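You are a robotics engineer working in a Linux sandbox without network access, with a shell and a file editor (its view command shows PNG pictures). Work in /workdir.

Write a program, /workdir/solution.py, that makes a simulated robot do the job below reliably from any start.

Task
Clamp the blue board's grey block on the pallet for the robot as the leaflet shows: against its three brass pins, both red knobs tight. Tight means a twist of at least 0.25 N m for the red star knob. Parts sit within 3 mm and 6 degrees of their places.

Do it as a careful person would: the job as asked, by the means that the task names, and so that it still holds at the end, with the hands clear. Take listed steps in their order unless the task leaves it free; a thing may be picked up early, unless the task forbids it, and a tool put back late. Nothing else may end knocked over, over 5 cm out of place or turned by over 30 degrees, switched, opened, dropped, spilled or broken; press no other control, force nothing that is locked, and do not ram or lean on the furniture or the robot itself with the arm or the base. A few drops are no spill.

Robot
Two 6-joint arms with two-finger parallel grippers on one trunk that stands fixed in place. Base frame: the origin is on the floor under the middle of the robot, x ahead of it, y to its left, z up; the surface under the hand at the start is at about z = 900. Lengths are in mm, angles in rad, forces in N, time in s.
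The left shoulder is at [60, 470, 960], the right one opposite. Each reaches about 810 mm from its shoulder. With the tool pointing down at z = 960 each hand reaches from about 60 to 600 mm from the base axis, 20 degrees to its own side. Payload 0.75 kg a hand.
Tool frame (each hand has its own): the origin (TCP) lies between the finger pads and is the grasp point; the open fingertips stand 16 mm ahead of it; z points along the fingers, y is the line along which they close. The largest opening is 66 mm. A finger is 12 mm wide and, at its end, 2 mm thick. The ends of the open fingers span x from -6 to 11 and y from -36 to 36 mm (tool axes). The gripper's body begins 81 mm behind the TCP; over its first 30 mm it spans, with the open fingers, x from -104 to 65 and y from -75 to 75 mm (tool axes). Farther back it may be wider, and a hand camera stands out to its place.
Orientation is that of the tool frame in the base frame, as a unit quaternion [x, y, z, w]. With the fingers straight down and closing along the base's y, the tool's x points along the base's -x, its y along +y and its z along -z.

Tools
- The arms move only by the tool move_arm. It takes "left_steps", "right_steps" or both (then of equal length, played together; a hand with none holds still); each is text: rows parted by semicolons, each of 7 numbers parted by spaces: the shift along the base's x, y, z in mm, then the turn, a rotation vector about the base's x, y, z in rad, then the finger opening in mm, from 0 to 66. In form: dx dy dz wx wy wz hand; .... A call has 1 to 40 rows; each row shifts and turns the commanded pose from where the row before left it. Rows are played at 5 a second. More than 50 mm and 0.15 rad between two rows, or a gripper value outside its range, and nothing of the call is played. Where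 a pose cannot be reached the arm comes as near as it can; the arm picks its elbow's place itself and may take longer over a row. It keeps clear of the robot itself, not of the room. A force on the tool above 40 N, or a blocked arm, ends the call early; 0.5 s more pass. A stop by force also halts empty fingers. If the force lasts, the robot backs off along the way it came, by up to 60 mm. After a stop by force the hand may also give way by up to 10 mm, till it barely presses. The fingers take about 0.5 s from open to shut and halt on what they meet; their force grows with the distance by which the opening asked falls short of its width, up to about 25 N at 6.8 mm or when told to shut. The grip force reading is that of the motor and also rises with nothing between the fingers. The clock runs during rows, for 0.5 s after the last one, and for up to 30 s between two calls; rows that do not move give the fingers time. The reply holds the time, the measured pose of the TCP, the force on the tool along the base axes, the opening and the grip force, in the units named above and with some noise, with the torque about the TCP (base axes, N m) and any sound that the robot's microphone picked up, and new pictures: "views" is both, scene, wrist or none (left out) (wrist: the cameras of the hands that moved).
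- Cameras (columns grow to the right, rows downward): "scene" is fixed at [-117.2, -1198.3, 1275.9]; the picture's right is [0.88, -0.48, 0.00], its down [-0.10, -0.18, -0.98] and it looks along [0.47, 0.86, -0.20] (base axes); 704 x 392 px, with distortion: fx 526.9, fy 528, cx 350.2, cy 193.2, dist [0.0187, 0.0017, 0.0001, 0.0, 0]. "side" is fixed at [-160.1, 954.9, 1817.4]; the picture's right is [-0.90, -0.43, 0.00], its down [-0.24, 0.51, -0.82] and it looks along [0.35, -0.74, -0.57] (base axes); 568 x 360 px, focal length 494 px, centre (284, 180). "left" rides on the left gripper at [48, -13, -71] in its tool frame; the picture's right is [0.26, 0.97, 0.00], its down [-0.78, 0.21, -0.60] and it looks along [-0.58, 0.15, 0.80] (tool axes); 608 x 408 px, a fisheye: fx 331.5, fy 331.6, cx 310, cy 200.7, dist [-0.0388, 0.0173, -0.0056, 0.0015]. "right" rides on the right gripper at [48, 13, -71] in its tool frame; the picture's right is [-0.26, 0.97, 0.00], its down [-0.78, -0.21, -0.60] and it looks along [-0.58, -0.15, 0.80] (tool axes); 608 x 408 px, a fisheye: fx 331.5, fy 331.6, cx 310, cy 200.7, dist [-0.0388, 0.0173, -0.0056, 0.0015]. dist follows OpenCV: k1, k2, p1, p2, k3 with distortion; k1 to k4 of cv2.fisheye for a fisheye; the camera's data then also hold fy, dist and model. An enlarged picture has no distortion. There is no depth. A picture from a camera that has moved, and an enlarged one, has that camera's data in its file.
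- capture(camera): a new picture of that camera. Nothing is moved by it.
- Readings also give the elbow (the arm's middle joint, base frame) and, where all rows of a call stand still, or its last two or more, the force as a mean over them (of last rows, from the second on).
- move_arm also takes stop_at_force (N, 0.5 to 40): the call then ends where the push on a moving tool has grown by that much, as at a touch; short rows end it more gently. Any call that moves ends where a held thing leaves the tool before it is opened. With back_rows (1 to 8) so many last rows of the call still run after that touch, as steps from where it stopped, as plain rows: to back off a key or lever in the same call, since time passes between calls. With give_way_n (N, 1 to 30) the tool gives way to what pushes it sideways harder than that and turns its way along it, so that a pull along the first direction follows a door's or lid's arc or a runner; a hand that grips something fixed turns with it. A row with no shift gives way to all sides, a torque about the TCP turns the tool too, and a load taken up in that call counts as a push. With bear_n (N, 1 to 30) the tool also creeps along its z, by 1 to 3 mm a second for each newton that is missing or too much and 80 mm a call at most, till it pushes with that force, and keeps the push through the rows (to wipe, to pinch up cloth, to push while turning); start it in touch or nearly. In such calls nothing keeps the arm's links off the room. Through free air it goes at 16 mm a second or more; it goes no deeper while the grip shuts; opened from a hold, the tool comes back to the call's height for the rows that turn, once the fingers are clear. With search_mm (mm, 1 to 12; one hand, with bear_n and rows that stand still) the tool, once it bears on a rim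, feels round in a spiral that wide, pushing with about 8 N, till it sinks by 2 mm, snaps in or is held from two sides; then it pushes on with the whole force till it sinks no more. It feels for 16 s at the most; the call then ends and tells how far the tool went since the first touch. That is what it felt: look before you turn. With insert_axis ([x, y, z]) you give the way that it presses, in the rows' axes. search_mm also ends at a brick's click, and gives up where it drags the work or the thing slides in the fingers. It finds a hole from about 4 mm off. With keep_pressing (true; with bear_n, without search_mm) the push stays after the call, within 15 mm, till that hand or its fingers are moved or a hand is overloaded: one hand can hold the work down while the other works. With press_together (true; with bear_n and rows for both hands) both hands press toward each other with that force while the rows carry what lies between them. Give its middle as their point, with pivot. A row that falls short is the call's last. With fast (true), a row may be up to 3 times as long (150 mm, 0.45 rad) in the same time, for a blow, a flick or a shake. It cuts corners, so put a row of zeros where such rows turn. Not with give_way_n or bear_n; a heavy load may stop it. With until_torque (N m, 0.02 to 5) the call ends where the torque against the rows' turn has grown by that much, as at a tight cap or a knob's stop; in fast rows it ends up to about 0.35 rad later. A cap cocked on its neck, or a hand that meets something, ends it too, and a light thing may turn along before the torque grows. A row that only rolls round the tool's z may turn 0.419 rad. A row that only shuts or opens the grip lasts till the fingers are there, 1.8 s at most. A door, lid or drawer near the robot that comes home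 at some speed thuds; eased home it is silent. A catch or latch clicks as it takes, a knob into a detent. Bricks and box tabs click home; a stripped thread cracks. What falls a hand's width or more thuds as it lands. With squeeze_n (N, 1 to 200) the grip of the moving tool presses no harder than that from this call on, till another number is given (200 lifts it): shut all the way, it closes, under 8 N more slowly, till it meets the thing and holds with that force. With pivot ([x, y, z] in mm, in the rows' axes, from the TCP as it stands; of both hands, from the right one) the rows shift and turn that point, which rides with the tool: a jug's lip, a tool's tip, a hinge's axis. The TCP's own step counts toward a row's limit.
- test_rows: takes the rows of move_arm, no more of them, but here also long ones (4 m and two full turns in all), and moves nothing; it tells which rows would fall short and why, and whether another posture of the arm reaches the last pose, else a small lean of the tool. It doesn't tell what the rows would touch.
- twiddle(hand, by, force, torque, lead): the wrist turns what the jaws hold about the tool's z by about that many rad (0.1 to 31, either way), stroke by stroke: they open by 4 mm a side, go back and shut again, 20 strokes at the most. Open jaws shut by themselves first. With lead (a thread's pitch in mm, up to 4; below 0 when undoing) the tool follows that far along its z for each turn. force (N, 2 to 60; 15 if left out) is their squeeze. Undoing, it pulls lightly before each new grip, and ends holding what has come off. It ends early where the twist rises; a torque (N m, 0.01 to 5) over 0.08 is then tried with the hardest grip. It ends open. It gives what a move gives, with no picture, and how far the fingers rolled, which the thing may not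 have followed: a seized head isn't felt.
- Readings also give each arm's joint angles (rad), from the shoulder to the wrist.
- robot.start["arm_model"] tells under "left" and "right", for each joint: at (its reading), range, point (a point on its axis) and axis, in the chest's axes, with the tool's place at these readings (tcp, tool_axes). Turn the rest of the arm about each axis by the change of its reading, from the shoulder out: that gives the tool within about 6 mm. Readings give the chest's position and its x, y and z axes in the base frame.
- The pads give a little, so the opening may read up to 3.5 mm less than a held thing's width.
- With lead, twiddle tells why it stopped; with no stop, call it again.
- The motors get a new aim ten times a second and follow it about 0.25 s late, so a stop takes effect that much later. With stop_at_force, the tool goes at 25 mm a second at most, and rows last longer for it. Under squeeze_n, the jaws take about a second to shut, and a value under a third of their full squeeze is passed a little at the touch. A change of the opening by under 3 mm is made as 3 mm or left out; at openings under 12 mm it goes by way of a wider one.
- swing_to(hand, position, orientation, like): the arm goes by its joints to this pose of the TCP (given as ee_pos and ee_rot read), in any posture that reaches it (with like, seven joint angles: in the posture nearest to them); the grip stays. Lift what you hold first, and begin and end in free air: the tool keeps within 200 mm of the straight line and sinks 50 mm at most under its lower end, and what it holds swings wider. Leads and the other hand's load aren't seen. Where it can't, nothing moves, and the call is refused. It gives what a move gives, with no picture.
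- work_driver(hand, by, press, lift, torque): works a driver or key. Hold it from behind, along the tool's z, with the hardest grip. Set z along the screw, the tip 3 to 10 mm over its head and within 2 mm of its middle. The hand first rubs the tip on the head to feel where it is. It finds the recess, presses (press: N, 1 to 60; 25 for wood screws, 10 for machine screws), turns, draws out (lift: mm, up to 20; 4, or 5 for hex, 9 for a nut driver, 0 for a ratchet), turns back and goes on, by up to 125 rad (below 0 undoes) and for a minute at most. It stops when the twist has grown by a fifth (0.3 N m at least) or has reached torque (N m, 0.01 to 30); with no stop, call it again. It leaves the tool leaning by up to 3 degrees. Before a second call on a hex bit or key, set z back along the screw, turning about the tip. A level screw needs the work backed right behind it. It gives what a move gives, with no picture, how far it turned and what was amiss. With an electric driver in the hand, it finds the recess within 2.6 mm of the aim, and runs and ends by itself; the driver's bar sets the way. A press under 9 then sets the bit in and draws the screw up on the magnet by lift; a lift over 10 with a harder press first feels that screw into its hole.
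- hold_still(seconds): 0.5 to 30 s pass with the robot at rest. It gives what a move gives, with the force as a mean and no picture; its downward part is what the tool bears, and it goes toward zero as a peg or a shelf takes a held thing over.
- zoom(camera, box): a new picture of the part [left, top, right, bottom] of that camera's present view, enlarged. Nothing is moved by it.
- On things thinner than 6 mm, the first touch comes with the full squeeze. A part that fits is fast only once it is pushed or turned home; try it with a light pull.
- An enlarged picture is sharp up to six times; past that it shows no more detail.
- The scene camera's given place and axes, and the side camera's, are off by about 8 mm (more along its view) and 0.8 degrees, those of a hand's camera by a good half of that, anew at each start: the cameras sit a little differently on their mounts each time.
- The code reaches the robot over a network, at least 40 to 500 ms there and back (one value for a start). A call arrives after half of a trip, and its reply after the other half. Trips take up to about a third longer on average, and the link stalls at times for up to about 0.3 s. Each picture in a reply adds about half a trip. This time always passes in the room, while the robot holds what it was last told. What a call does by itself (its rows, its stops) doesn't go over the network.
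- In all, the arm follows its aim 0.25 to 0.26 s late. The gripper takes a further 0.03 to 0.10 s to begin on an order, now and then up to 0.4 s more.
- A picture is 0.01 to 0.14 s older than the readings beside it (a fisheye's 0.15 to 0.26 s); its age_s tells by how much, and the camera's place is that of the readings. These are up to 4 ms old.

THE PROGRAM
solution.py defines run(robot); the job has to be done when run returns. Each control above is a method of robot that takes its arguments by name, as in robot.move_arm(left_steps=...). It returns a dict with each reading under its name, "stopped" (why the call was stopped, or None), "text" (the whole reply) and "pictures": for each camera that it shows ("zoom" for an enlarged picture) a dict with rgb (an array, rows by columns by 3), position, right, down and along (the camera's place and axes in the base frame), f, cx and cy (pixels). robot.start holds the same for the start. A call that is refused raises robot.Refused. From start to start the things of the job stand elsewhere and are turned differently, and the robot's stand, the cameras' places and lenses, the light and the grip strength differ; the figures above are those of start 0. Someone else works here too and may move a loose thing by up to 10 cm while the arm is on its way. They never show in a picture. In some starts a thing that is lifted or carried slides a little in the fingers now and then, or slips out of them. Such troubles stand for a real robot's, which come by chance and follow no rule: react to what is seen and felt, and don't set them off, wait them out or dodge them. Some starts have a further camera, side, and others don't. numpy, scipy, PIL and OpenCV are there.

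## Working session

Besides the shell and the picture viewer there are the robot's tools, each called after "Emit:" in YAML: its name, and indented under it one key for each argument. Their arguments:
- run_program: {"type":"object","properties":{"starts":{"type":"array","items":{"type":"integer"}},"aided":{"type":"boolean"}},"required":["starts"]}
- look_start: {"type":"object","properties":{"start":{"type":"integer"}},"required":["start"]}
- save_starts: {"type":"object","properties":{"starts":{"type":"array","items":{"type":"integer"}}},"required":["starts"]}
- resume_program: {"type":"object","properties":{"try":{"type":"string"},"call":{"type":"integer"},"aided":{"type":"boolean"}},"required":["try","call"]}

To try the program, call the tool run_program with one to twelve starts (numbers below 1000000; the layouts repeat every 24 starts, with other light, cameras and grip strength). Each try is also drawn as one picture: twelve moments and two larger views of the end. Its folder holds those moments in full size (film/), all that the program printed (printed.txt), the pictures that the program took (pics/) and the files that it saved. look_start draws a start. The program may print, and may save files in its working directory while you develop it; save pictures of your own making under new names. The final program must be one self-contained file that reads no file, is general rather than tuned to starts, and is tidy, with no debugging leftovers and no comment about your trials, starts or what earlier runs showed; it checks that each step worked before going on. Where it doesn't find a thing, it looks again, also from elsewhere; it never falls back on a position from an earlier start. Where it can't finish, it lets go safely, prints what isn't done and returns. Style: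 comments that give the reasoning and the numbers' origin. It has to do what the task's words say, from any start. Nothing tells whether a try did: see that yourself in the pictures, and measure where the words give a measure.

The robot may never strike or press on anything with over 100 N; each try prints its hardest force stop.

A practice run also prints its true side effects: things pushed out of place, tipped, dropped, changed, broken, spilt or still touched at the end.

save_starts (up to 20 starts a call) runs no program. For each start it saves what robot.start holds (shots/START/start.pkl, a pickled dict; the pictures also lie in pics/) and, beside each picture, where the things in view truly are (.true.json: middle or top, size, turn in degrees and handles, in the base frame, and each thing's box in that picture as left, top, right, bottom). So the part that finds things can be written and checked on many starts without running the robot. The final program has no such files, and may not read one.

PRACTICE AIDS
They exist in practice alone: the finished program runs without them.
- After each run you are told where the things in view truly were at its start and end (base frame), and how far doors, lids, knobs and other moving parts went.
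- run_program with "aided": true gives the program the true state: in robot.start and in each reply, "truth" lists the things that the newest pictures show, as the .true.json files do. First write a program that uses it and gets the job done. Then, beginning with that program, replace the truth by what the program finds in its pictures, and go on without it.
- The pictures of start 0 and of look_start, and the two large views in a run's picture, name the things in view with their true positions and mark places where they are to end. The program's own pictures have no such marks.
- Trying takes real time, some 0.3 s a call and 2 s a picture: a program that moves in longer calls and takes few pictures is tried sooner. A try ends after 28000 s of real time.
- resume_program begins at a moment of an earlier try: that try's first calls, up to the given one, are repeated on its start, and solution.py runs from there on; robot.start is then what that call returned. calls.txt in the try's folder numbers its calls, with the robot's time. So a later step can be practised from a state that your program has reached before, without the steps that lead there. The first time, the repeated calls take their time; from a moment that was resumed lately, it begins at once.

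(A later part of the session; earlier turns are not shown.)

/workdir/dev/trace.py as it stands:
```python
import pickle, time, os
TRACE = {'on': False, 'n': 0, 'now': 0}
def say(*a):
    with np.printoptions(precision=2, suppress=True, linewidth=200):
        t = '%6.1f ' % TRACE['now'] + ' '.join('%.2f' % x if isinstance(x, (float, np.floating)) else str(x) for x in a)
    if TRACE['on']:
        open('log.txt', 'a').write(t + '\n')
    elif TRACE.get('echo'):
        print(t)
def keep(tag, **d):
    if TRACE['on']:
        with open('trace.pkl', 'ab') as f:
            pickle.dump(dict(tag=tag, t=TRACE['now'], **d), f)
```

```bash
cd /workdir && ls && wc -l src/*.py dev/*.py && cat build.py && cat src/00* src/10_geometry.py src/20_shapes.py
```

```text
a1.py
a10.py
a2.py
a3.py
a4.py
a5.py
a6.py
a7.py
a8.py
a9.py
build.py
bviews.pkl
dev
lg.sh
lib.py
m.png
m2.png
mont.py
pics
pnp.pkl
runs
shots
solution.py
src
start0
tr.py
views.pkl
   80 src/10_geometry.py
  124 src/20_shapes.py
  117 src/25_things.py
  146 src/30_vision.py
   43 src/35_terrain.py
  281 src/40_arm.py
  209 src/50_scene.py
   92 src/60_plan.py
   91 src/70_job.py
   55 dev/dims.py
   12 dev/e1.py
   33 dev/e2.py
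   28 dev/e3.py
    8 dev/e4.py
   20 dev/e5.py
   67 dev/fit0.py
   74 dev/kin.py
    9 dev/stub.py
   13 dev/trace.py
   20 dev/viz.py
 1522 total
import sys,glob
final='final' in sys.argv
s=''
for f in sorted(glob.glob('/workdir/src/*.py')):
    s+=open(f).read().rstrip('\n')+'\n\n\n'
s=s.rstrip('\n')+'\n'
if final: s=''.join(l for l in s.splitlines(True) if not l.rstrip().endswith('#DBG'))
else:
    s+='\n\n'+open('/workdir/dev/trace.py').read()
    open('/workdir/lib.py','w').write(s)
    for a in sys.argv[1:]: s+='\n\n'+open(a).read()
open('/workdir/solution.py','w').write(s)
from collections import namedtuple
from copy import copy
from functools import cached_property, lru_cache

import cv2
import numpy as np
from scipy.spatial.transform import Rotation

# ---------------------------------------------------------------- geometry
# Lengths are in mm, angles in rad, poses are 4 x 4 matrices (or stacks of them).

DEG = np.pi / 180
EX, EY, EZ = np.eye(3)
norm = np.linalg.norm


class Setback(Exception):
    """A step did not work; the caller looks again and retries."""


def unit(v):
    return v / (norm(v, axis=-1, keepdims=True) + 1e-12)


def pose(R=np.eye(3), p=(0, 0, 0)):
    R, p = np.asarray(R, float), np.asarray(p, float)
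    T = np.zeros(np.broadcast_shapes(R.shape[:-2], p.shape[:-1]) + (4, 4))
    T[..., :3, :3], T[..., :3, 3], T[..., 3, 3] = R, p, 1
    return T


def shift(x=0, y=0, z=0):
    return pose(p=np.stack(np.broadcast_arrays(x, y, z), -1))


def rot(vector):
    return Rotation.from_rotvec(vector).as_matrix()


def rotvec(R):
    return Rotation.from_matrix(R).as_rotvec()


def turn(axis, angle):
    return pose(rot(np.multiply.outer(angle, axis)))


def inv(T):
    Rt = np.swapaxes(T[..., :3, :3], -1, -2)
    return pose(Rt, -(Rt @ T[..., :3, 3:])[..., 0])


def apply(T, points):
    """Points under one pose, or (n, 3) points under each pose of a stack."""
    p = T[:3, 3] if T.ndim == 2 else T[:, None, :3, 3]
    return np.asarray(points, float) @ np.swapaxes(T[..., :3, :3], -1, -2) + p


def nudge(T, twist):
    """T shifted by twist[:3] and turned about its own origin by twist[3:], in outer axes."""
    return pose(rot(twist[..., 3:]) @ T[:3, :3], T[:3, 3] + twist[..., :3])


def gap(A, B):
    """The twist for which nudge(A, twist) is B."""
    return np.r_[B[:3, 3] - A[:3, 3], rotvec(B[:3, :3] @ A[:3, :3].T)]


def spread(sigmas, R=np.eye(3)):
    """Covariance of a twist with these standard deviations along the axes R."""
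    M = np.kron(np.eye(2), R) * np.asarray(sigmas, float)
    return M @ M.T


def yaw_of(v):
    return np.arctan2(v[..., 1], v[..., 0])


def wrap(angle):
    return (angle + np.pi) % (2 * np.pi) - np.pi
# ---------------------------------------------------------------- shapes
# One description of each thing serves to find its edges in a picture, to tell
# what it hides and to keep the hand clear of it. An edge sample is a row of
# 12: place, tangent, outward direction and tint. The tint is the mix of R, G
# and B that is stronger inside the edge than outside; ANY takes any contrast.

ANY = np.zeros(3)
DARK = -np.ones(3) / 3
YELLOW = np.array([0.5, 0.5, -1])
BLUE = np.array([-1.0, 0, 1])
RED = np.array([1, -0.5, -0.5])


def line(a, b, outward, tint, step):
    a, b = np.asarray(a, float), np.asarray(b, float)
    n = max(1, int(norm(b - a) / step + 0.4))
    along = (np.arange(n)[:, None] + 0.5) / n
    return np.hstack([a + along * (b - a), np.tile(np.r_[unit(b - a), outward, tint], (n, 1))])


def loop(corners, tint, step=4):
    """Edge samples round a level outline that runs anticlockwise."""
    return np.vstack([line(a, b, unit(np.cross(b - a, EZ)), tint, step)
                      for a, b in zip(corners, np.roll(corners, -1, 0))])


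def circle(r, z, x=0, y=0, n=24):
    """A polygon whose sides straddle the circle."""
    a = np.arange(n) * 2 * np.pi / n
    r = 2 * r / (1 + np.cos(np.pi / n))
    return np.c_[x + r * np.cos(a), y + r * np.sin(a), np.full(n, z)]


def oblong(x0, x1, y0, y1, z):
    return np.array([[x0, y0, z], [x1, y0, z], [x1, y1, z], [x0, y1, z]], float)


class Solid:
    """A convex solid between a lower and an upper outline."""

    def __init__(self, low, high, tint=ANY, step=4):
        n = len(low)
        sides = unit(np.cross(np.roll(low, -1, 0) - low, high - low))
        self.corners = np.vstack([low, high])
        self.normals = np.vstack([sides, -EZ, EZ])
        self.offsets = np.r_[(sides * low).sum(1), -low[0, 2], high[0, 2]]
        samples, faces = [], []
        for i in range(n):
            j = (i + 1) % n
            for a, b, pair in ((low[i], low[j], [i, n]), (high[i], high[j], [i, n + 1]),
                               (low[j], high[j], [i, j])):
                samples.append(line(a, b, self.normals[pair].sum(0), tint, step))
                faces += [pair] * len(samples[-1])
        self.samples, self.faces = np.vstack(samples), np.array(faces)
        # The seams between the facets of a round thing show only as its outline.
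        self.sharp = self.normals[self.faces].prod(1).sum(1) < 0.9

    def outline_above(self, z):
        """The solid, showing no edges but its outline above z."""
        above = self.samples[:, 2] > z
        self.samples, self.faces, self.sharp = self.samples[above], self.faces[above], False
        return self

    def edges(self, eye):
        facing = (self.normals @ eye > self.offsets)[self.faces].sum(1)
        inner = self.samples[(facing == 2) & self.sharp]
        inner[:, 9:] = ANY
        return np.vstack([self.samples[facing == 1], inner])

    def hides(self, eye, points, grow):
        room = self.offsets + grow - self.normals @ eye
        rate = (points - eye) @ self.normals.T
        t = room / np.where(np.abs(rate) < 1e-9, 1e-9, rate)
        enter = np.where(rate < 0, t, 0).max(1, initial=0)
        return enter < np.where(rate >= 0, t, 1).min(1, initial=1)

    def skin(self):
        """Points on the faces, about 9 mm apart."""
        axes = [np.linspace(a, b, int((b - a) / 9) + 2)
                for a, b in zip(self.corners.min(0), self.corners.max(0))]
        grid = np.stack(np.meshgrid(*axes), -1).reshape(-1, 3)
        return grid[np.abs(self.distance(grid) + 2) < 2.01]

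    def distance(self, points):
        """Distance from the surface, negative inside; too small rather than too large."""
        return (points @ self.normals.T - self.offsets).max(-1)


def box(x0, x1, y0, y1, z0, z1, tint=ANY, step=4):
    return Solid(oblong(x0, x1, y0, y1, z0), oblong(x0, x1, y0, y1, z1), tint, step)


def rod(r, z0, z1, tint=ANY, x=0, y=0, step=2.5):
    return Solid(circle(r, z0, x, y), circle(r, z1, x, y), tint, step)


class Shape:
    """Solids, and marks (holes, paint) on their level faces.

    If other solids give the edges (drawn), slack tells how deep inside these may lie.
    """

    def __init__(self, name, solids, marks=(), drawn=None, slack=0.2):
        self.name, self.solids, self.marks, self.slack = name, solids, list(marks), slack
        self.drawn = solids if drawn is None else drawn
        self.corners = np.vstack([s.corners for s in solids])

    @cached_property
    def points(self):
        """Points all over the surface, closer together than a stud is thick."""
        points = np.vstack([self.corners] + [s.samples[:, :3] for s in self.solids]
                           + [s.skin() for s in self.solids])
        return points[np.unique(np.round(points / 8), axis=0, return_index=True)[1]]

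    def edges(self, eye):
        """The edge samples that an eye at this point of the shape's frame sees."""
        samples = np.vstack([s.edges(eye) for s in self.drawn] + self.marks)
        return samples[~self.hides(eye, samples[:, :3], -self.slack)]

    def hides(self, eye, points, grow):
        return np.any([s.hides(eye, points, grow) for s in self.solids], 0)

    def distance(self, points):
        return np.min([s.distance(points) for s in self.solids], 0)cat: 'src/00*': No such file or directory
```

```bash
cd /workdir && cat src/25_things.py src/30_vision.py
```

```text
# ---------------------------------------------------------------- the things
# The program works in the pallet's frame: origin in the middle of its top, x away
# from the robot, y to the left. Sizes are those of the kit, measured in close-ups.

BENCH, BOARD_TOP = -24.0, -4.2  # the pallet is 24 thick, the board 20
PIN_HOLES = [(0, 44.4), (25.4, 22), (25.4, -22)]
PILLAR_HOLES = [(0, 102), (0, -102)]
STUDS = [(0, 66), (0, -66)]
STUD_TOP = 85.0
BOARD_HOLES = [(-60, 25), (-60, 75), (-60, 125), (60, 60), (60, 120)]

STUD_RODS = [rod(4.7, 0, STUD_TOP, DARK, x, y, 5) for x, y in STUDS]
PALLET = Shape(
    "pallet", [box(-65, 65, -125, 125, BENCH, 0)] + STUD_RODS, drawn=STUD_RODS,
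    marks=[loop(oblong(-62, -48, -125, 125, 0), YELLOW, 6),
           loop(oblong(-65, 65, -125, 125, 0), ANY, 12)]
    + [loop(circle(6.05, 0, x, y, 16), DARK) for x, y in PIN_HOLES + PILLAR_HOLES]
    + [loop(circle(4.75, 0, x, y, 16), DARK) for x in (-36, 36) for y in (-110, 110)])
SLAB = box(-95, 95, -150, 150, -20, 0, BLUE, 6)
BOARD = Shape(
    "board", [SLAB] + [box(-80, 18, y - 3, y + 3, 0, 7) for y in (-111, -65)], drawn=[SLAB],
    marks=[loop(circle(5.5, -0.55, x, y, 16), DARK) for x, y in BOARD_HOLES], slack=0.8)


def lathe(tint, *profile):
    """The solids of a round thing, from pairs of radius and height, bottom up."""
    return [Solid(circle(*a), circle(*b), tint, 2.5)
            for a, b in zip(profile, profile[1:]) if b[1] > a[1]]


def strap_outline(z):
    return np.c_[[-48, 26, 44, 44, 26, -48], [-13, -13, -7, 7, 13, 13], np.full(6, float(z))]


def star_outline(z):
    angles = (60 * np.arange(6)[:, None] + [-5.7, 5.7, 16.6, 43.4]).ravel() * DEG
    radii = np.tile([16.6, 16.6, 20, 20], 6)
    return np.c_[radii * np.cos(angles), radii * np.sin(angles), np.full(24, z)]


class Kind(Shape):
    """A kind of part. In its own frame it stands upright and is gripped along y.

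    width: between the fingers. holds: x, z and cost of the places to grip it.
    turns: how many turns about z leave it alike; flips: whether it is alike upside down.
    goals: its places on the pallet. entry: how far it sinks there after the first touch.
    """

    def __init__(self, name, solids, width, holds, turns, flips, goals, entry, **more):
        super().__init__(name, solids, **more)
        self.width, self.goals, self.entry, self.round = width, goals, entry, turns > 6
        self.twins = turn(EZ, 2 * np.pi * np.arange(turns) / turns)
        if flips:
            self.twins = np.vstack([self.twins, self.twins @ turn(EX, np.pi)])
        self.foot = -self.corners[:, 2].min()
        # The fingertips, 16 mm ahead of the TCP and 2.5 mm aside, should reach well past the hold.
        grips = [(shift(x, 0, z) @ turn(EY, np.pi + lean * DEG) @ shift(-2.5, 0, past - 16),
                  cost + shallow)
                 for x, z, cost in holds for past, shallow in ((9, 0), (4.5, 0.6))
                 for lean in np.arange(-75, 76, 7.5)]
        self.grips, self.grip_costs = (np.array(column) for column in zip(*grips))


PIN = Kind(
    "pin", lathe(ANY, (4, -26), (4.8, -25), (4.8, -12), (8, -12), (8, 10.5), (6.9, 12)),
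    16, [(0, 4, 0)], 24, False, [shift(x, y, 12) for x, y in PIN_HOLES], 14)
BLOCK = Kind(
    "block", [box(-36, 36, -17, 17, -32, 32)],
    34, [(0, 12, 0), (0, 22, 0.3), (12, 22, 1), (-12, 22, 1)], 2, True,
    [shift(0.4, 0.4, 32) @ turn(EZ, np.pi / 2)], 0)
PILLAR = Kind(
    "pillar", lathe(ANY, (4, -43), (4.8, -42), (4.8, -32), (11, -32),
                    (11, 32), (4.8, 32), (4.8, 42), (4, 43)),
    22, [(0, 18, 0), (0, 5, 0.2)], 24, True, [shift(x, y, 32) for x, y in PILLAR_HOLES], 11)
STRAP = Kind(
    "strap", [Solid(strap_outline(-6), strap_outline(6), ANY, 3)],
    26, [(-3, 1, 0), (-3, 4, 0.2), (-18, 2, 0.5), (12, 2, 0.5)], 1, True,
    [shift(x, y, 70) @ turn(EZ, -np.sign(y) * np.pi / 2) for x, y in STUDS], 21,
    marks=[loop(circle(6.55, z, x, 0, 16), ANY) for x in (0, -36) for z in (-6, 6)])
KNOB = Kind(
    "knob", [rod(20, -8, 8), rod(10.5, -22, -8)],
    39, [(0, 1, 0)], 6, False, [shift(x, y, 98) for x, y in STUDS], 9,
    drawn=[Solid(star_outline(-8), star_outline(8), RED, 3), rod(10.5, -22, -8)], slack=3.8)
KINDS = [PIN, BLOCK, PILLAR, STRAP, KNOB]  # in the leaflet's order

# Things that are only kept clear of: the wrench's red grip, and the room behind the
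# pallet, where the leaflet leans back.
HANDLE = Shape("handle", [rod(12.5, -55, 55, RED)])
BEHIND = Shape("behind", [Solid(oblong(108, 390, -260, 200, BENCH), oblong(215, 390, -260, 200, 250),
                                step=200)])
# Until the parts are found, the hands stay higher than any of them stands.
UNSEEN = Shape("unseen", [box(-500, 800, -900, 900, BENCH, 100, step=900)])


def hand_shape(opening, sight=False):
    """The gripper in the tool frame; for sight, only what its own camera sees."""
    def section(side, x0, x1, inner, outer, z):
        return oblong(x0, x1, *sorted(side * (opening / 2 + y) for y in (inner, outer)), z)

    solids = []
    for side in (1, -1):
        solids += [Solid(section(side, -21.9, 19.1, 5.5, 26.6, -40),
                         section(side, -2.25, 7.75, 0.05, 1.7, 16.1), DARK, 2.5),
                   Solid(section(side, -29, 28, 7, 28, -78), section(side, -29, 28, 5.5, 28, -40))]
    if sight:
        return Shape("fingers", solids, drawn=[tip.outline_above(-24) for tip in solids[::2]])
    # The fingers' rail, the camera, the housing opposite it, and the motor with the wrist.
    return Shape("hand", solids + [box(*size, step=10) for size in (
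        (-44, 32, -78, 78, -107, -76), (28, 68, -30, 30, -98, -66),
        (-120, -40, -26, 26, -140, -91), (-47, 34, -40, 40, -235, -100))])


@lru_cache(None)
def hand_points(opening):
    """Points on the gripper, without those that lie inside it."""
    hand = hand_shape(opening)
    return hand.points[hand.distance(hand.points) > -4.1]
# ---------------------------------------------------------------- fitting shapes to pictures

class View:
    """An enlarged (so undistorted) picture, its camera's pose and what blocks its sight."""

    def __init__(self, picture, T):
        self.rgb, self.T = picture["rgb"], T
        self.f, self.centre = picture["f"], np.array([picture["cx"], picture["cy"]])
        self.image = cv2.GaussianBlur(self.rgb.astype(np.float32), (0, 0), 0.9)
        self.size = np.array(self.rgb.shape[1::-1])
        self.hand = []
        self.picture = picture  #DBG

    def from_camera(self, others=()):
        """The same view in its camera's frame, with the others blocking its sight too."""
        view = copy(self)
        view.T = np.eye(4)
        view.hand = [(shape, inv(self.T) @ T) for shape, T in [*self.hand, *others]]
        return view

    def pixels(self, points):
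        v = (points - self.T[:3, 3]) @ self.T[:3, :3]
        return self.centre + self.f * v[..., :2] / np.maximum(v[..., 2:], 1)

    def inside(self, pixels):
        return ((pixels > 3) & (pixels < self.size - 4)).all(-1)

    def on_level(self, pixels, z):
        """Where the rays through these pixels meet the level z."""
        rays = np.c_[(pixels - self.centre) / self.f, np.ones(len(pixels))] @ self.T[:3, :3].T
        return self.T[:3, 3] + rays * (z - self.T[2, 3]) / np.minimum(rays[:, 2:], -0.01)

    def patches(self, tint, least, z):
        """Patches of a tint as oblongs on the level z: pose (x lengthwise), length and width."""
        mask = (self.image @ tint > least * (self.image.mean(2) + 30)).astype(np.uint8)
        mask = cv2.morphologyEx(mask, cv2.MORPH_CLOSE, np.ones((3, 3)))
        outlines = cv2.findContours(mask, cv2.RETR_EXTERNAL, cv2.CHAIN_APPROX_SIMPLE)[0]
        for outline in sorted(outlines, key=cv2.contourArea, reverse=True)[:6]:
            corners = self.on_level(outline[:, 0], z)[:, :2].astype(np.float32)
            middle, sides, angle = cv2.minAreaRect(corners)
            angle += 90 * (sides[0] < sides[1])
            yield shift(*middle, z) @ turn(EZ, angle % 180 * DEG), max(sides), min(sides)

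    def clear(self, points, others=()):
        """Which points are in the picture, behind neither the hand nor the others."""
        free = self.inside(self.pixels(points))
        for shape, T in [*self.hand, *others]:
            back = inv(T)
            free &= ~shape.hides(apply(back, self.T[:3, 3]), apply(back, points), 0.6)
        return free

    def edges(self, shape, T, others=()):
        samples = shape.edges(apply(inv(T), self.T[:3, 3]))
        points = apply(T, samples[:, :3])
        # Drawn 2 mm toward the camera, so that a thing isn't hidden by what it stands on.
        return samples[self.clear(points + 2 * unit(self.T[:3, 3] - points), others)]

    def project(self, samples, T):
        """Pixels and outward normals of edge samples, and how a twist of T moves them outward."""
        points = apply(T, samples[:, :3])
        rays = points - self.T[:3, 3]
        planes = np.cross(rays, samples[:, 3:6] @ T[:3, :3].T)
        planes *= np.where((planes * (samples[:, 6:9] @ T[:3, :3].T)).sum(1) < 0, -1, 1)[:, None]
        planes /= norm(planes @ self.T[:3, :2], axis=1, keepdims=True) + 1e-9
        rate = planes * self.f / (rays @ self.T[:3, 2])[:, None]
        return (self.pixels(points), planes @ self.T[:3, :2],
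                np.hstack([rate, np.cross(points - T[:3, 3], rate)]))

    def colours(self, pixels):
        p = pixels.astype(np.float32)
        return cv2.remap(self.image, p[..., 0], p[..., 1], cv2.INTER_LINEAR,
                         borderMode=cv2.BORDER_REPLICATE)

    def match(self, pixels, normals, tints, reach):
        """How far out along each normal the likeliest edge lies, and its weight (0 to 1)."""
        k = np.arange(-int(reach.max()) - 2, int(reach.max()) + 3)
        track = pixels[:, None] + normals[:, None] * k[:, None]
        aside = normals[:, None, ::-1] * [1.5, -1.5]
        left, right = self.colours(track + aside), self.colours(track - aside)
        profile = (left + right + self.colours(track)) / 3
        fall = profile[:, :-2] - profile[:, 2:]
        # Square roots, so that a step in the dark counts for more than the same in the bright.
        gain = np.sqrt(150 / (profile[:, 1:-1].mean(2) + 40))
        step = gain * np.where(tints.any(1)[:, None], (fall * tints[:, None]).sum(2),
                               norm(fall, axis=2) / 1.7)
        a, b, c, k = step[:, :-2], step[:, 1:-1], step[:, 2:], k[2:-2]
        # An edge that crosses the expected one at more than about 30 degrees is another's.
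        aligned = norm((left - right)[:, 2:-2], axis=2) < 0.9 * norm(fall[:, 1:-1], axis=2)
        peak = (b >= a) & (b > c) & aligned & (np.abs(k) <= reach[:, None])
        merit = peak * np.sqrt(np.clip(b, 0, 60)) * np.exp(-0.8 * (k / reach[:, None]) ** 2)
        best = np.arange(len(pixels)), merit.argmax(1)
        a, b, c = a[best], b[best], c[best]
        offset = k[best[1]] + np.clip(0.5 * (a - c) / np.minimum(a - 2 * b + c, -1e-6), -0.5, 0.5)
        # Steps of up to 3 grey levels are grain.
        return offset, np.clip((b - 3) / 6, 0, 1) * (merit[best] > 0)


class Fit:
    """The pose near T that lays a shape's edges on the pictures' edges.

    prior is the covariance of T. The results: T, its covariance cov, the number
    of edge samples in sight (seen) and the share of them that found an edge (support).
    """

    def __init__(self, shape, T, prior, views, others=(), reaches=(14, 9, 6, 4, 3), begin=None):
        start, stiffness = T, np.linalg.inv(prior)
        self.T = T if begin is None else begin
        self.cov, self.seen, self.support = prior, 0, 0.0
        for reach in reaches:
            found = []
            for view in views:
                samples = view.edges(shape, self.T, others)
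                if reach > 25:  # From so far off, only coloured edges can be told from others.
                    samples = samples[np.ptp(samples[:, 9:], axis=1) > 0]
                if len(samples):
                    pixels, normals, J = view.project(samples, self.T)
                    doubt = np.sqrt(((J @ prior) * J).sum(1))
                    found.append((J, *view.match(pixels, normals, samples[:, 9:],
                                                 np.minimum(3 + 3 * doubt, reach))))
            if not found:
                self.seen, self.support = 0, 0.0
                continue
            J, offset, weight = (np.concatenate(column) for column in zip(*found))
            moved, step = gap(start, self.T), np.zeros(6)
            for _ in range(4):
                w = weight / (1 + ((offset - J @ step) / (0.4 * reach)) ** 2) ** 2
                self.cov = np.linalg.inv(J.T @ (J * w[:, None]) + stiffness)
                step = self.cov @ (J.T @ (w * offset) - stiffness @ moved)
            self.T = nudge(self.T, step)
            self.seen = len(J)
            self.support = np.mean(weight * (np.abs(offset - J @ step) < 1.2))

    @property
    def merit(self):
        """The support, marked down where little of the shape is in sight."""
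        return self.support * self.seen / (self.seen + 25)


def best_fit(shape, T, prior, views, others=(), tries=8, reaches=(14, 9, 6, 4, 3)):
    """The best of several fits that begin at poses drawn from the prior."""
    widest = spread([15] * 3 + [0.3] * 3)
    scatter = np.linalg.inv(np.linalg.inv(prior) + np.linalg.inv(widest))
    twists = np.random.default_rng(0).normal(size=(tries, 6)) @ np.linalg.cholesky(scatter).T
    twists[0] = 0
    return max((Fit(shape, T, prior, views, others, reaches, begin) for begin in nudge(T, twists)),
               key=lambda fit: fit.merit)
```

```bash
cd /workdir && cat src/35_terrain.py src/40_arm.py
```

```text
# ---------------------------------------------------------------- keeping clear

class Terrain:
    """The height of what stands on the bench, on a 1 mm grid. The hands come from above."""

    LOW, SIZE = np.array([-500, -900]), np.array([1300, 1800])

    def __init__(self, things):
        self.maps = {0: np.full(self.SIZE, BENCH, np.float32)}
        for shape, T in things:
            for solid in shape.solids:
                self.add(solid, T)

    def add(self, solid, T):
        corners = self.cells(apply(T, solid.corners))
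        window = tuple(slice(cells.min(), cells.max() + 1) for cells in corners)
        grid = np.moveaxis(np.mgrid[window], 0, -1) + self.LOW
        normals = solid.normals @ T[:3, :3].T
        up = np.where(np.abs(normals[:, 2]) < 1e-6, 1e-6, normals[:, 2])
        bound = (solid.offsets + normals @ T[:3, 3] - grid @ normals[:, :2].T) / up
        top, bottom = bound[..., up > 0].min(-1), bound[..., up < 0].max(-1)
        heights = self.maps[0][window]
        heights[:] = np.maximum(heights, np.where(top >= bottom, top, BENCH))

    def cells(self, points):
        return tuple(np.clip(points[..., i] + (0.5 - self.LOW[i]), 0, self.SIZE[i] - 1).astype(int)
                     for i in (0, 1))

    def height(self, points, radius=0):
        """The greatest height within that radius of each point."""
        if radius not in self.maps:
            disc = cv2.getStructuringElement(cv2.MORPH_ELLIPSE, (2 * radius + 1,) * 2)
            self.maps[radius] = cv2.dilate(self.maps[0], disc)
        return self.maps[radius][self.cells(points)]

    def headroom(self, poses, points, *radii):
        """For each radius and pose: how far the points stay above all within that radius."""
        room = np.zeros((len(radii), len(poses)))
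        for first in range(0, len(poses), 100):
            placed = apply(poses[first:first + 100], points)
            for row, radius in zip(room, radii):
                row[first:first + 100] = (placed[..., 2] - self.height(placed, radius)).min(1)
        return room
# ---------------------------------------------------------------- the arms

class Arm:
    """One arm: its kinematics, its moves and its camera."""

    def __init__(self, robot, name, calibration):
        self.robot, self.name, self.calibration = robot, name, calibration
        self.side = 1 if name == "left" else -1
        start = robot.start
        model = start["arm_model"][name]
        shoulder, elbow, wrist = np.array(model["point"])[[1, 3, 5]]
        self.upper, self.fore = norm(elbow - shoulder), norm(wrist - elbow)
        self.hand_length = norm(np.array(model["tcp"]) - wrist)
        self.chest = shift(*start["chest position"])
        self.shoulder = apply(self.chest, shoulder)
        # Angles here are those of the straight lines from joint to joint; the upper arm is cranked.
        crank = np.arctan2(60, 300)
        self.limits = np.array(model["range"])[[0, 1, 3, 4, 5, 6]] + [0.1, -0.1]
        self.limits[1:3] += [[crank], [-crank]]
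        # A straight elbow or wrist is singular, and the forearm is kept from rolling over.
        self.limits[2, 0], self.limits[4, 0], self.limits[3] = 0.3, 0.3, (-1.9, 1.9)
        self.lens = start["pictures"][name]
        self.note(start)
        axes = np.array([self.lens[k] for k in ("right", "down", "along")]).T
        self.mount = inv(self.read) @ pose(rot(rotvec(axes)), self.lens["position"])
        self.opening = 66
        self.load = None  # the part in the hand
        # Which directions (tangents, in steps of 0.05) are off the picture or behind a finger.
        tangents = np.moveaxis(np.mgrid[-20:21, -20:21], 0, -1).reshape(-1, 2) / 20
        far = apply(self.mount, 300 * np.c_[tangents, np.ones(len(tangents))])
        self.blind = (hand_shape(66, True).hides(self.mount[:3, 3], far, 4)
                      | (np.abs(tangents) > [0.67, 0.57]).any(1)).reshape(41, 41)

    def note(self, reply):
        def value(key):
            return np.array(reply[f"{self.name}_{key}"], float)

        TRACE["now"] = reply["t"]  #DBG
        self.read = pose(Rotation.from_quat(value("ee_rot")).as_matrix(), value("ee_pos"))
        self.force, self.torque = value("force"), value("ft_torque")
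        self.width = float(np.clip(value("gripper_width"), 0, 66))
        self.stopped = reply["stopped"]
        self.reply = reply  #DBG

    def forward(self, q):
        """The tool pose as it is read, for joint angles (or a stack of them)."""
        q = np.moveaxis(q, -1, 0)
        return (shift(*self.shoulder) @ turn(EZ, q[0]) @ turn(EY, q[1]) @ shift(z=self.upper)
                @ turn(EY, q[2]) @ shift(z=self.fore) @ turn(EZ, q[3]) @ turn(EY, q[4])
                @ turn(EZ, q[5]) @ shift(z=self.hand_length))

    def joints(self, T):
        """Elbow-up joint angles for read poses; out of reach, the elbow comes out straight."""
        wrist = T[..., :3, 3] - self.hand_length * T[..., :3, 2] - self.shoulder
        bend = np.arccos(np.clip(((wrist ** 2).sum(-1) - self.upper ** 2 - self.fore ** 2)
                                 / (2 * self.upper * self.fore), -1, 1))
        lean = (np.arctan2(norm(wrist[..., :2], axis=-1), wrist[..., 2])
                - np.arctan2(self.fore * np.sin(bend), self.upper + self.fore * np.cos(bend)))
        W = turn(EY, -lean - bend) @ turn(EZ, -yaw_of(wrist)) @ T
        return np.stack([yaw_of(wrist), lean, bend, np.arctan2(W[..., 1, 2], W[..., 0, 2]),
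                         np.arccos(np.clip(W[..., 2, 2], -1, 1)),
                         np.arctan2(W[..., 2, 1], -W[..., 2, 0])], -1)

    def slack(self, q):
        """How far the joints are from their limits."""
        return np.minimum(q - self.limits[:, 0], self.limits[:, 1] - q).min(-1)

    def tool_at(self, q, state=None):
        """Where the tool truly is, in the pallet's frame, when the joints read q."""
        base, offsets, _ = self.calibration.errors(self, state)
        return base @ self.forward(q + offsets)

    def solve(self, T):
        """The joint readings at which the tool truly is at T."""
        base, offsets, _ = self.calibration.errors(self)
        return self.joints(inv(base) @ T) - offsets

    @property
    def posture(self):
        return self.joints(self.read)

    @property
    def tool(self):
        return self.tool_at(self.posture)

    @property
    def foot(self):
        return apply(self.calibration.errors(self)[0], self.shoulder)

    def camera(self, q, state=None):
        return self.tool_at(q, state) @ self.calibration.errors(self, state)[2]

    def raised(self, q, height):
        """Postures that much higher: straight up while the arm reaches, then by the shoulder."""
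        T = self.forward(q)
        wrist = T[..., :3, 3] - self.hand_length * T[..., :3, 2] - self.shoulder
        out = norm(wrist[..., :2], axis=-1)
        ceiling = np.sqrt(np.maximum((0.99 * (self.upper + self.fore)) ** 2 - out ** 2, 0))
        straight = np.clip(ceiling - wrist[..., 2], 0, height)
        q = self.joints(shift(z=straight) @ T)
        q[..., 1] -= (height - straight) / out
        return q

    def carried(self):
        return [(self.load.kind, self.tool @ self.load.held)] if self.load else []

    def outline(self):
        """Points on the hand and its load, in the tool frame."""
        points = hand_points(round(max(self.width, self.opening)))
        if self.load:
            points = np.vstack([points, apply(self.load.held, self.load.kind.points)])
        return points

    def play(self, steps, rest=0, **options):
        """Play twists as rows, then that many rows at rest; tell whether all were played."""
        rows = [" ".join(f"{value:.5f}" for value in (*step, self.opening))
                for step in [*steps, *np.zeros((rest, 6))]]
        for first in range(0, len(rows), 40):
            text = ";".join(rows[first:first + 40])
            self.note(self.robot.move_arm(**{f"{self.name}_steps": text}, **options))
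            if self.stopped:
                say("STOPPED", self.name, self.stopped)  #DBG
                return False
        return True

    def follow(self, postures, pace=30, rest=0, **options):
        """Pass through postures at up to pace mm (or 0.004 rad for each mm) a row."""
        postures = np.vstack([self.posture, postures])
        poses = self.forward(postures)
        legs = np.array([gap(A, B) for A, B in zip(poses, poses[1:])])
        legs = np.maximum(norm(legs[:, :3], axis=1), 250 * norm(legs[:, 3:], axis=1))
        way = np.r_[0, np.cumsum(legs + 1e-6)]
        # The first and the last row are half as long as the rest, to start and end gently.
        rows = np.ones(int(way[-1] / pace) + 2)
        rows[[0, -1]] = 0.5
        marks = np.r_[0, np.cumsum(rows)] * way[-1] / rows.sum()
        poses = self.forward(np.array([np.interp(marks, way, q) for q in postures.T]).T)
        return self.play([gap(A, B) for A, B in zip(poses, poses[1:])], rest, **options)

    def sweep(self, start, end, n=25):
        """Postures that take the wrist along a straight line while its joints turn evenly."""
        path = np.linspace(start, end, n)
        wrists = (self.forward(path[[0, -1]]) @ shift(z=-self.hand_length))[:, :3, 3]
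        path[:, :3] = self.joints(pose(p=np.linspace(*wrists, n) + self.hand_length * EZ))[:, :3]
        return path

    def travel(self, goal, terrain):
        """Go to a posture: up, over what stands in the way, and down."""
        path, points = self.sweep(self.posture, goal), self.outline()
        heights = np.zeros(len(path))
        for _ in range(30):
            # A moving hand strays some 5 mm sideways and sags by up to 15 mm.
            lack = 22 - terrain.headroom(self.tool_at(self.raised(path, heights)), points, 12)[0]
            if lack.max() < 1:
                break
            heights += np.clip(lack, 0, 15)
        else:
            raise Setback("no clear way for the hand")
        # No dips between two obstacles.
        level = self.forward(path)[:, 2, 3]
        crest = np.where(heights > 0, level + heights, 0)
        crest = np.minimum(np.maximum.accumulate(crest), np.maximum.accumulate(crest[::-1])[::-1])
        heights = np.maximum(heights, crest - level)
        up, down = (self.raised(np.tile(path[i], (5, 1)), np.linspace(0, heights[i], 5))
                    for i in (0, -1))
        route = np.vstack([up, self.raised(path, heights), down[::-1]])
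        if not self.follow(route, 22 if self.load else 32, rest=2):
            raise Setback(f"the {self.name} arm was stopped on its way: {self.stopped}")

    def step(self, frame, twist, rest=0, **options):
        """Move a frame that rides with the hand by a small twist."""
        twist = twist / max(1, norm(twist[:3]) / 25, norm(twist[3:]) / 0.1)
        goal = self.forward(self.solve(nudge(self.tool @ frame, twist) @ inv(frame)))
        return self.play([gap(self.read, goal)], rest, **options)

    def sink(self, T, frame, drop, gain=0.6):
        """Lower a frame that rides with the hand toward T, steering it to the line above T."""
        now, q = self.tool @ frame, self.solve(T @ inv(frame))
        height = now[2, 3] - T[2, 3]
        here, there = (self.tool_at(self.raised(q, h)) @ frame for h in (height, height - drop))
        self.step(frame, gain * gap(now, here) + gap(here, there))
        error = gap(T, self.tool @ frame)
        say("      sink", float(drop), error * [1, 1, 1, 57, 57, 57], self.force, self.width)  #DBG
        return error

    def reach(self, T, frame=np.eye(4), sideways=1.0, vertical=2.0):
        """Bring a frame to T by the readings; tell whether its way was free.

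        After a turn of direction the arm goes twice as far up or down as it is told,
        so each step asks for half the height that is left.
        """
        error, free = gap(T, self.tool @ frame), self.force[2]
        for _ in range(16):
            aside = norm(error[:2])
            if aside < sideways and abs(error[2]) < vertical:
                break
            wait = abs(error[2]) < 0.7 * vertical or (error[2] > 0 and aside > 2 + 0.05 * error[2])
            error = self.sink(T, frame, 0 if wait else 0.55 * error[2])
            if self.stopped or self.force[2] > free + 12:
                return False
        return True

    def fingers(self, opening):
        self.opening = opening
        self.play([], rest=2)

    def rise(self, height):
        self.follow(self.raised(np.tile(self.posture, (4, 1)), np.linspace(0.25, 1, 4) * height), 12, rest=1)

    def picture(self, centre=(0, 0), half=0.75):
        """An enlarged picture of a square of the view, given in tangents off the lens's axis."""
        corners = np.add(centre, half * np.array([[-1, -1], [1, -1], [-1, 1], [1, 1]]))
        if self.lens.get("model") == "fisheye":
            off = norm(corners, axis=1, keepdims=True) + 1e-9
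            corners = corners * np.arctan(off) / off
        u, v = (self.lens["f"] * corners + [self.lens["cx"], self.lens["cy"]]).T
        rows, columns = self.lens["rgb"].shape[:2]
        left, top = np.clip([u[::2].max(), v[:2].max()], 0, [columns - 60, rows - 60])
        right, bottom = np.clip([u[1::2].min(), v[2:].min()], [left + 60, top + 60], [columns, rows])
        window = [int(round(edge)) for edge in (left, top, right, bottom)]
        return self.robot.zoom(camera=self.name, box=window)["pictures"]["zoom"]


class Calibration:
    """A Kalman filter for where the board stands and for what the arms' readings get wrong.

    The state: the board's x, y and yaw; then for each arm its base (a twist), six
    joint offsets and the camera's seat on the hand (a twist).
    """

    def __init__(self):
        self.state = np.zeros(39)
        # The task gives some mm and up to 6 degrees for the hand, 5 mm and half a degree
        # for its camera. Where the robot stands is unknown but common to both arms.
        arm = [6, 6, 6, 0.005, 0.005, 0.005, 0.015, 0.015, 0.015, 0.05, 0.05, 0.07,
               5, 5, 5, 0.008, 0.008, 0.008]
        self.cov = np.diag(np.square([300, 300, 1] + arm + arm))
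        for i, sigma in ((3, 300), (4, 300), (5, 15), (8, 0.3)):
            self.cov[np.ix_([i, i + 18], [i, i + 18])] += sigma ** 2
        self.state[[5, 23]] = BENCH - 900

    @staticmethod
    def span(arm):
        return np.arange(18) + (3 if arm.side > 0 else 21)

    def errors(self, arm, state=None):
        x = (self.state if state is None else state)[self.span(arm)]
        return nudge(arm.chest, x[:6]) @ inv(arm.chest), x[6:12], nudge(arm.mount, x[12:])

    def board(self, state=None):
        x = self.state if state is None else state
        return shift(x[0], x[1], BOARD_TOP) @ turn(EZ, x[2])

    def centre_on(self, T, arms):
        """Make T the origin."""
        for arm in arms:
            moved = inv(T) @ self.errors(arm)[0] @ arm.chest
            self.state[self.span(arm)[:6]] = gap(arm.chest, moved)

    def loosen(self, arm, sigma):
        """Play and sag shift the joints a little with each change of posture or load."""
        joints = self.span(arm)[6:12]
        self.cov[joints, joints] += (sigma * np.array([1, 1, 1, 2, 2, 2])) ** 2

    def expect(self, relation):
        """For a pose that depends on the state: its value, Jacobian and covariance."""
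        T = relation(self.state)
        J = np.array([gap(T, relation(self.state + d)) for d in 1e-4 * np.eye(39)]).T / 1e-4
        return T, J, J @ self.cov @ J.T

    def learn(self, relation, T, prior, posterior):
        """Take in that a fit found that pose to be T, narrowing its covariance as given."""
        expected, J, own = self.expect(relation)
        gain = self.cov @ J.T @ np.linalg.inv(prior)
        step = np.zeros(39)
        for _ in range(4):
            step = gain @ (gap(relation(self.state + step), T) + J @ step)
        self.state = self.state + step
        self.cov = self.cov - gain @ (prior - posterior) @ gain.T
        # A large correction is itself in doubt.
        self.cov = (self.cov + self.cov.T) / 2 + np.diag((0.15 * step) ** 2)
```

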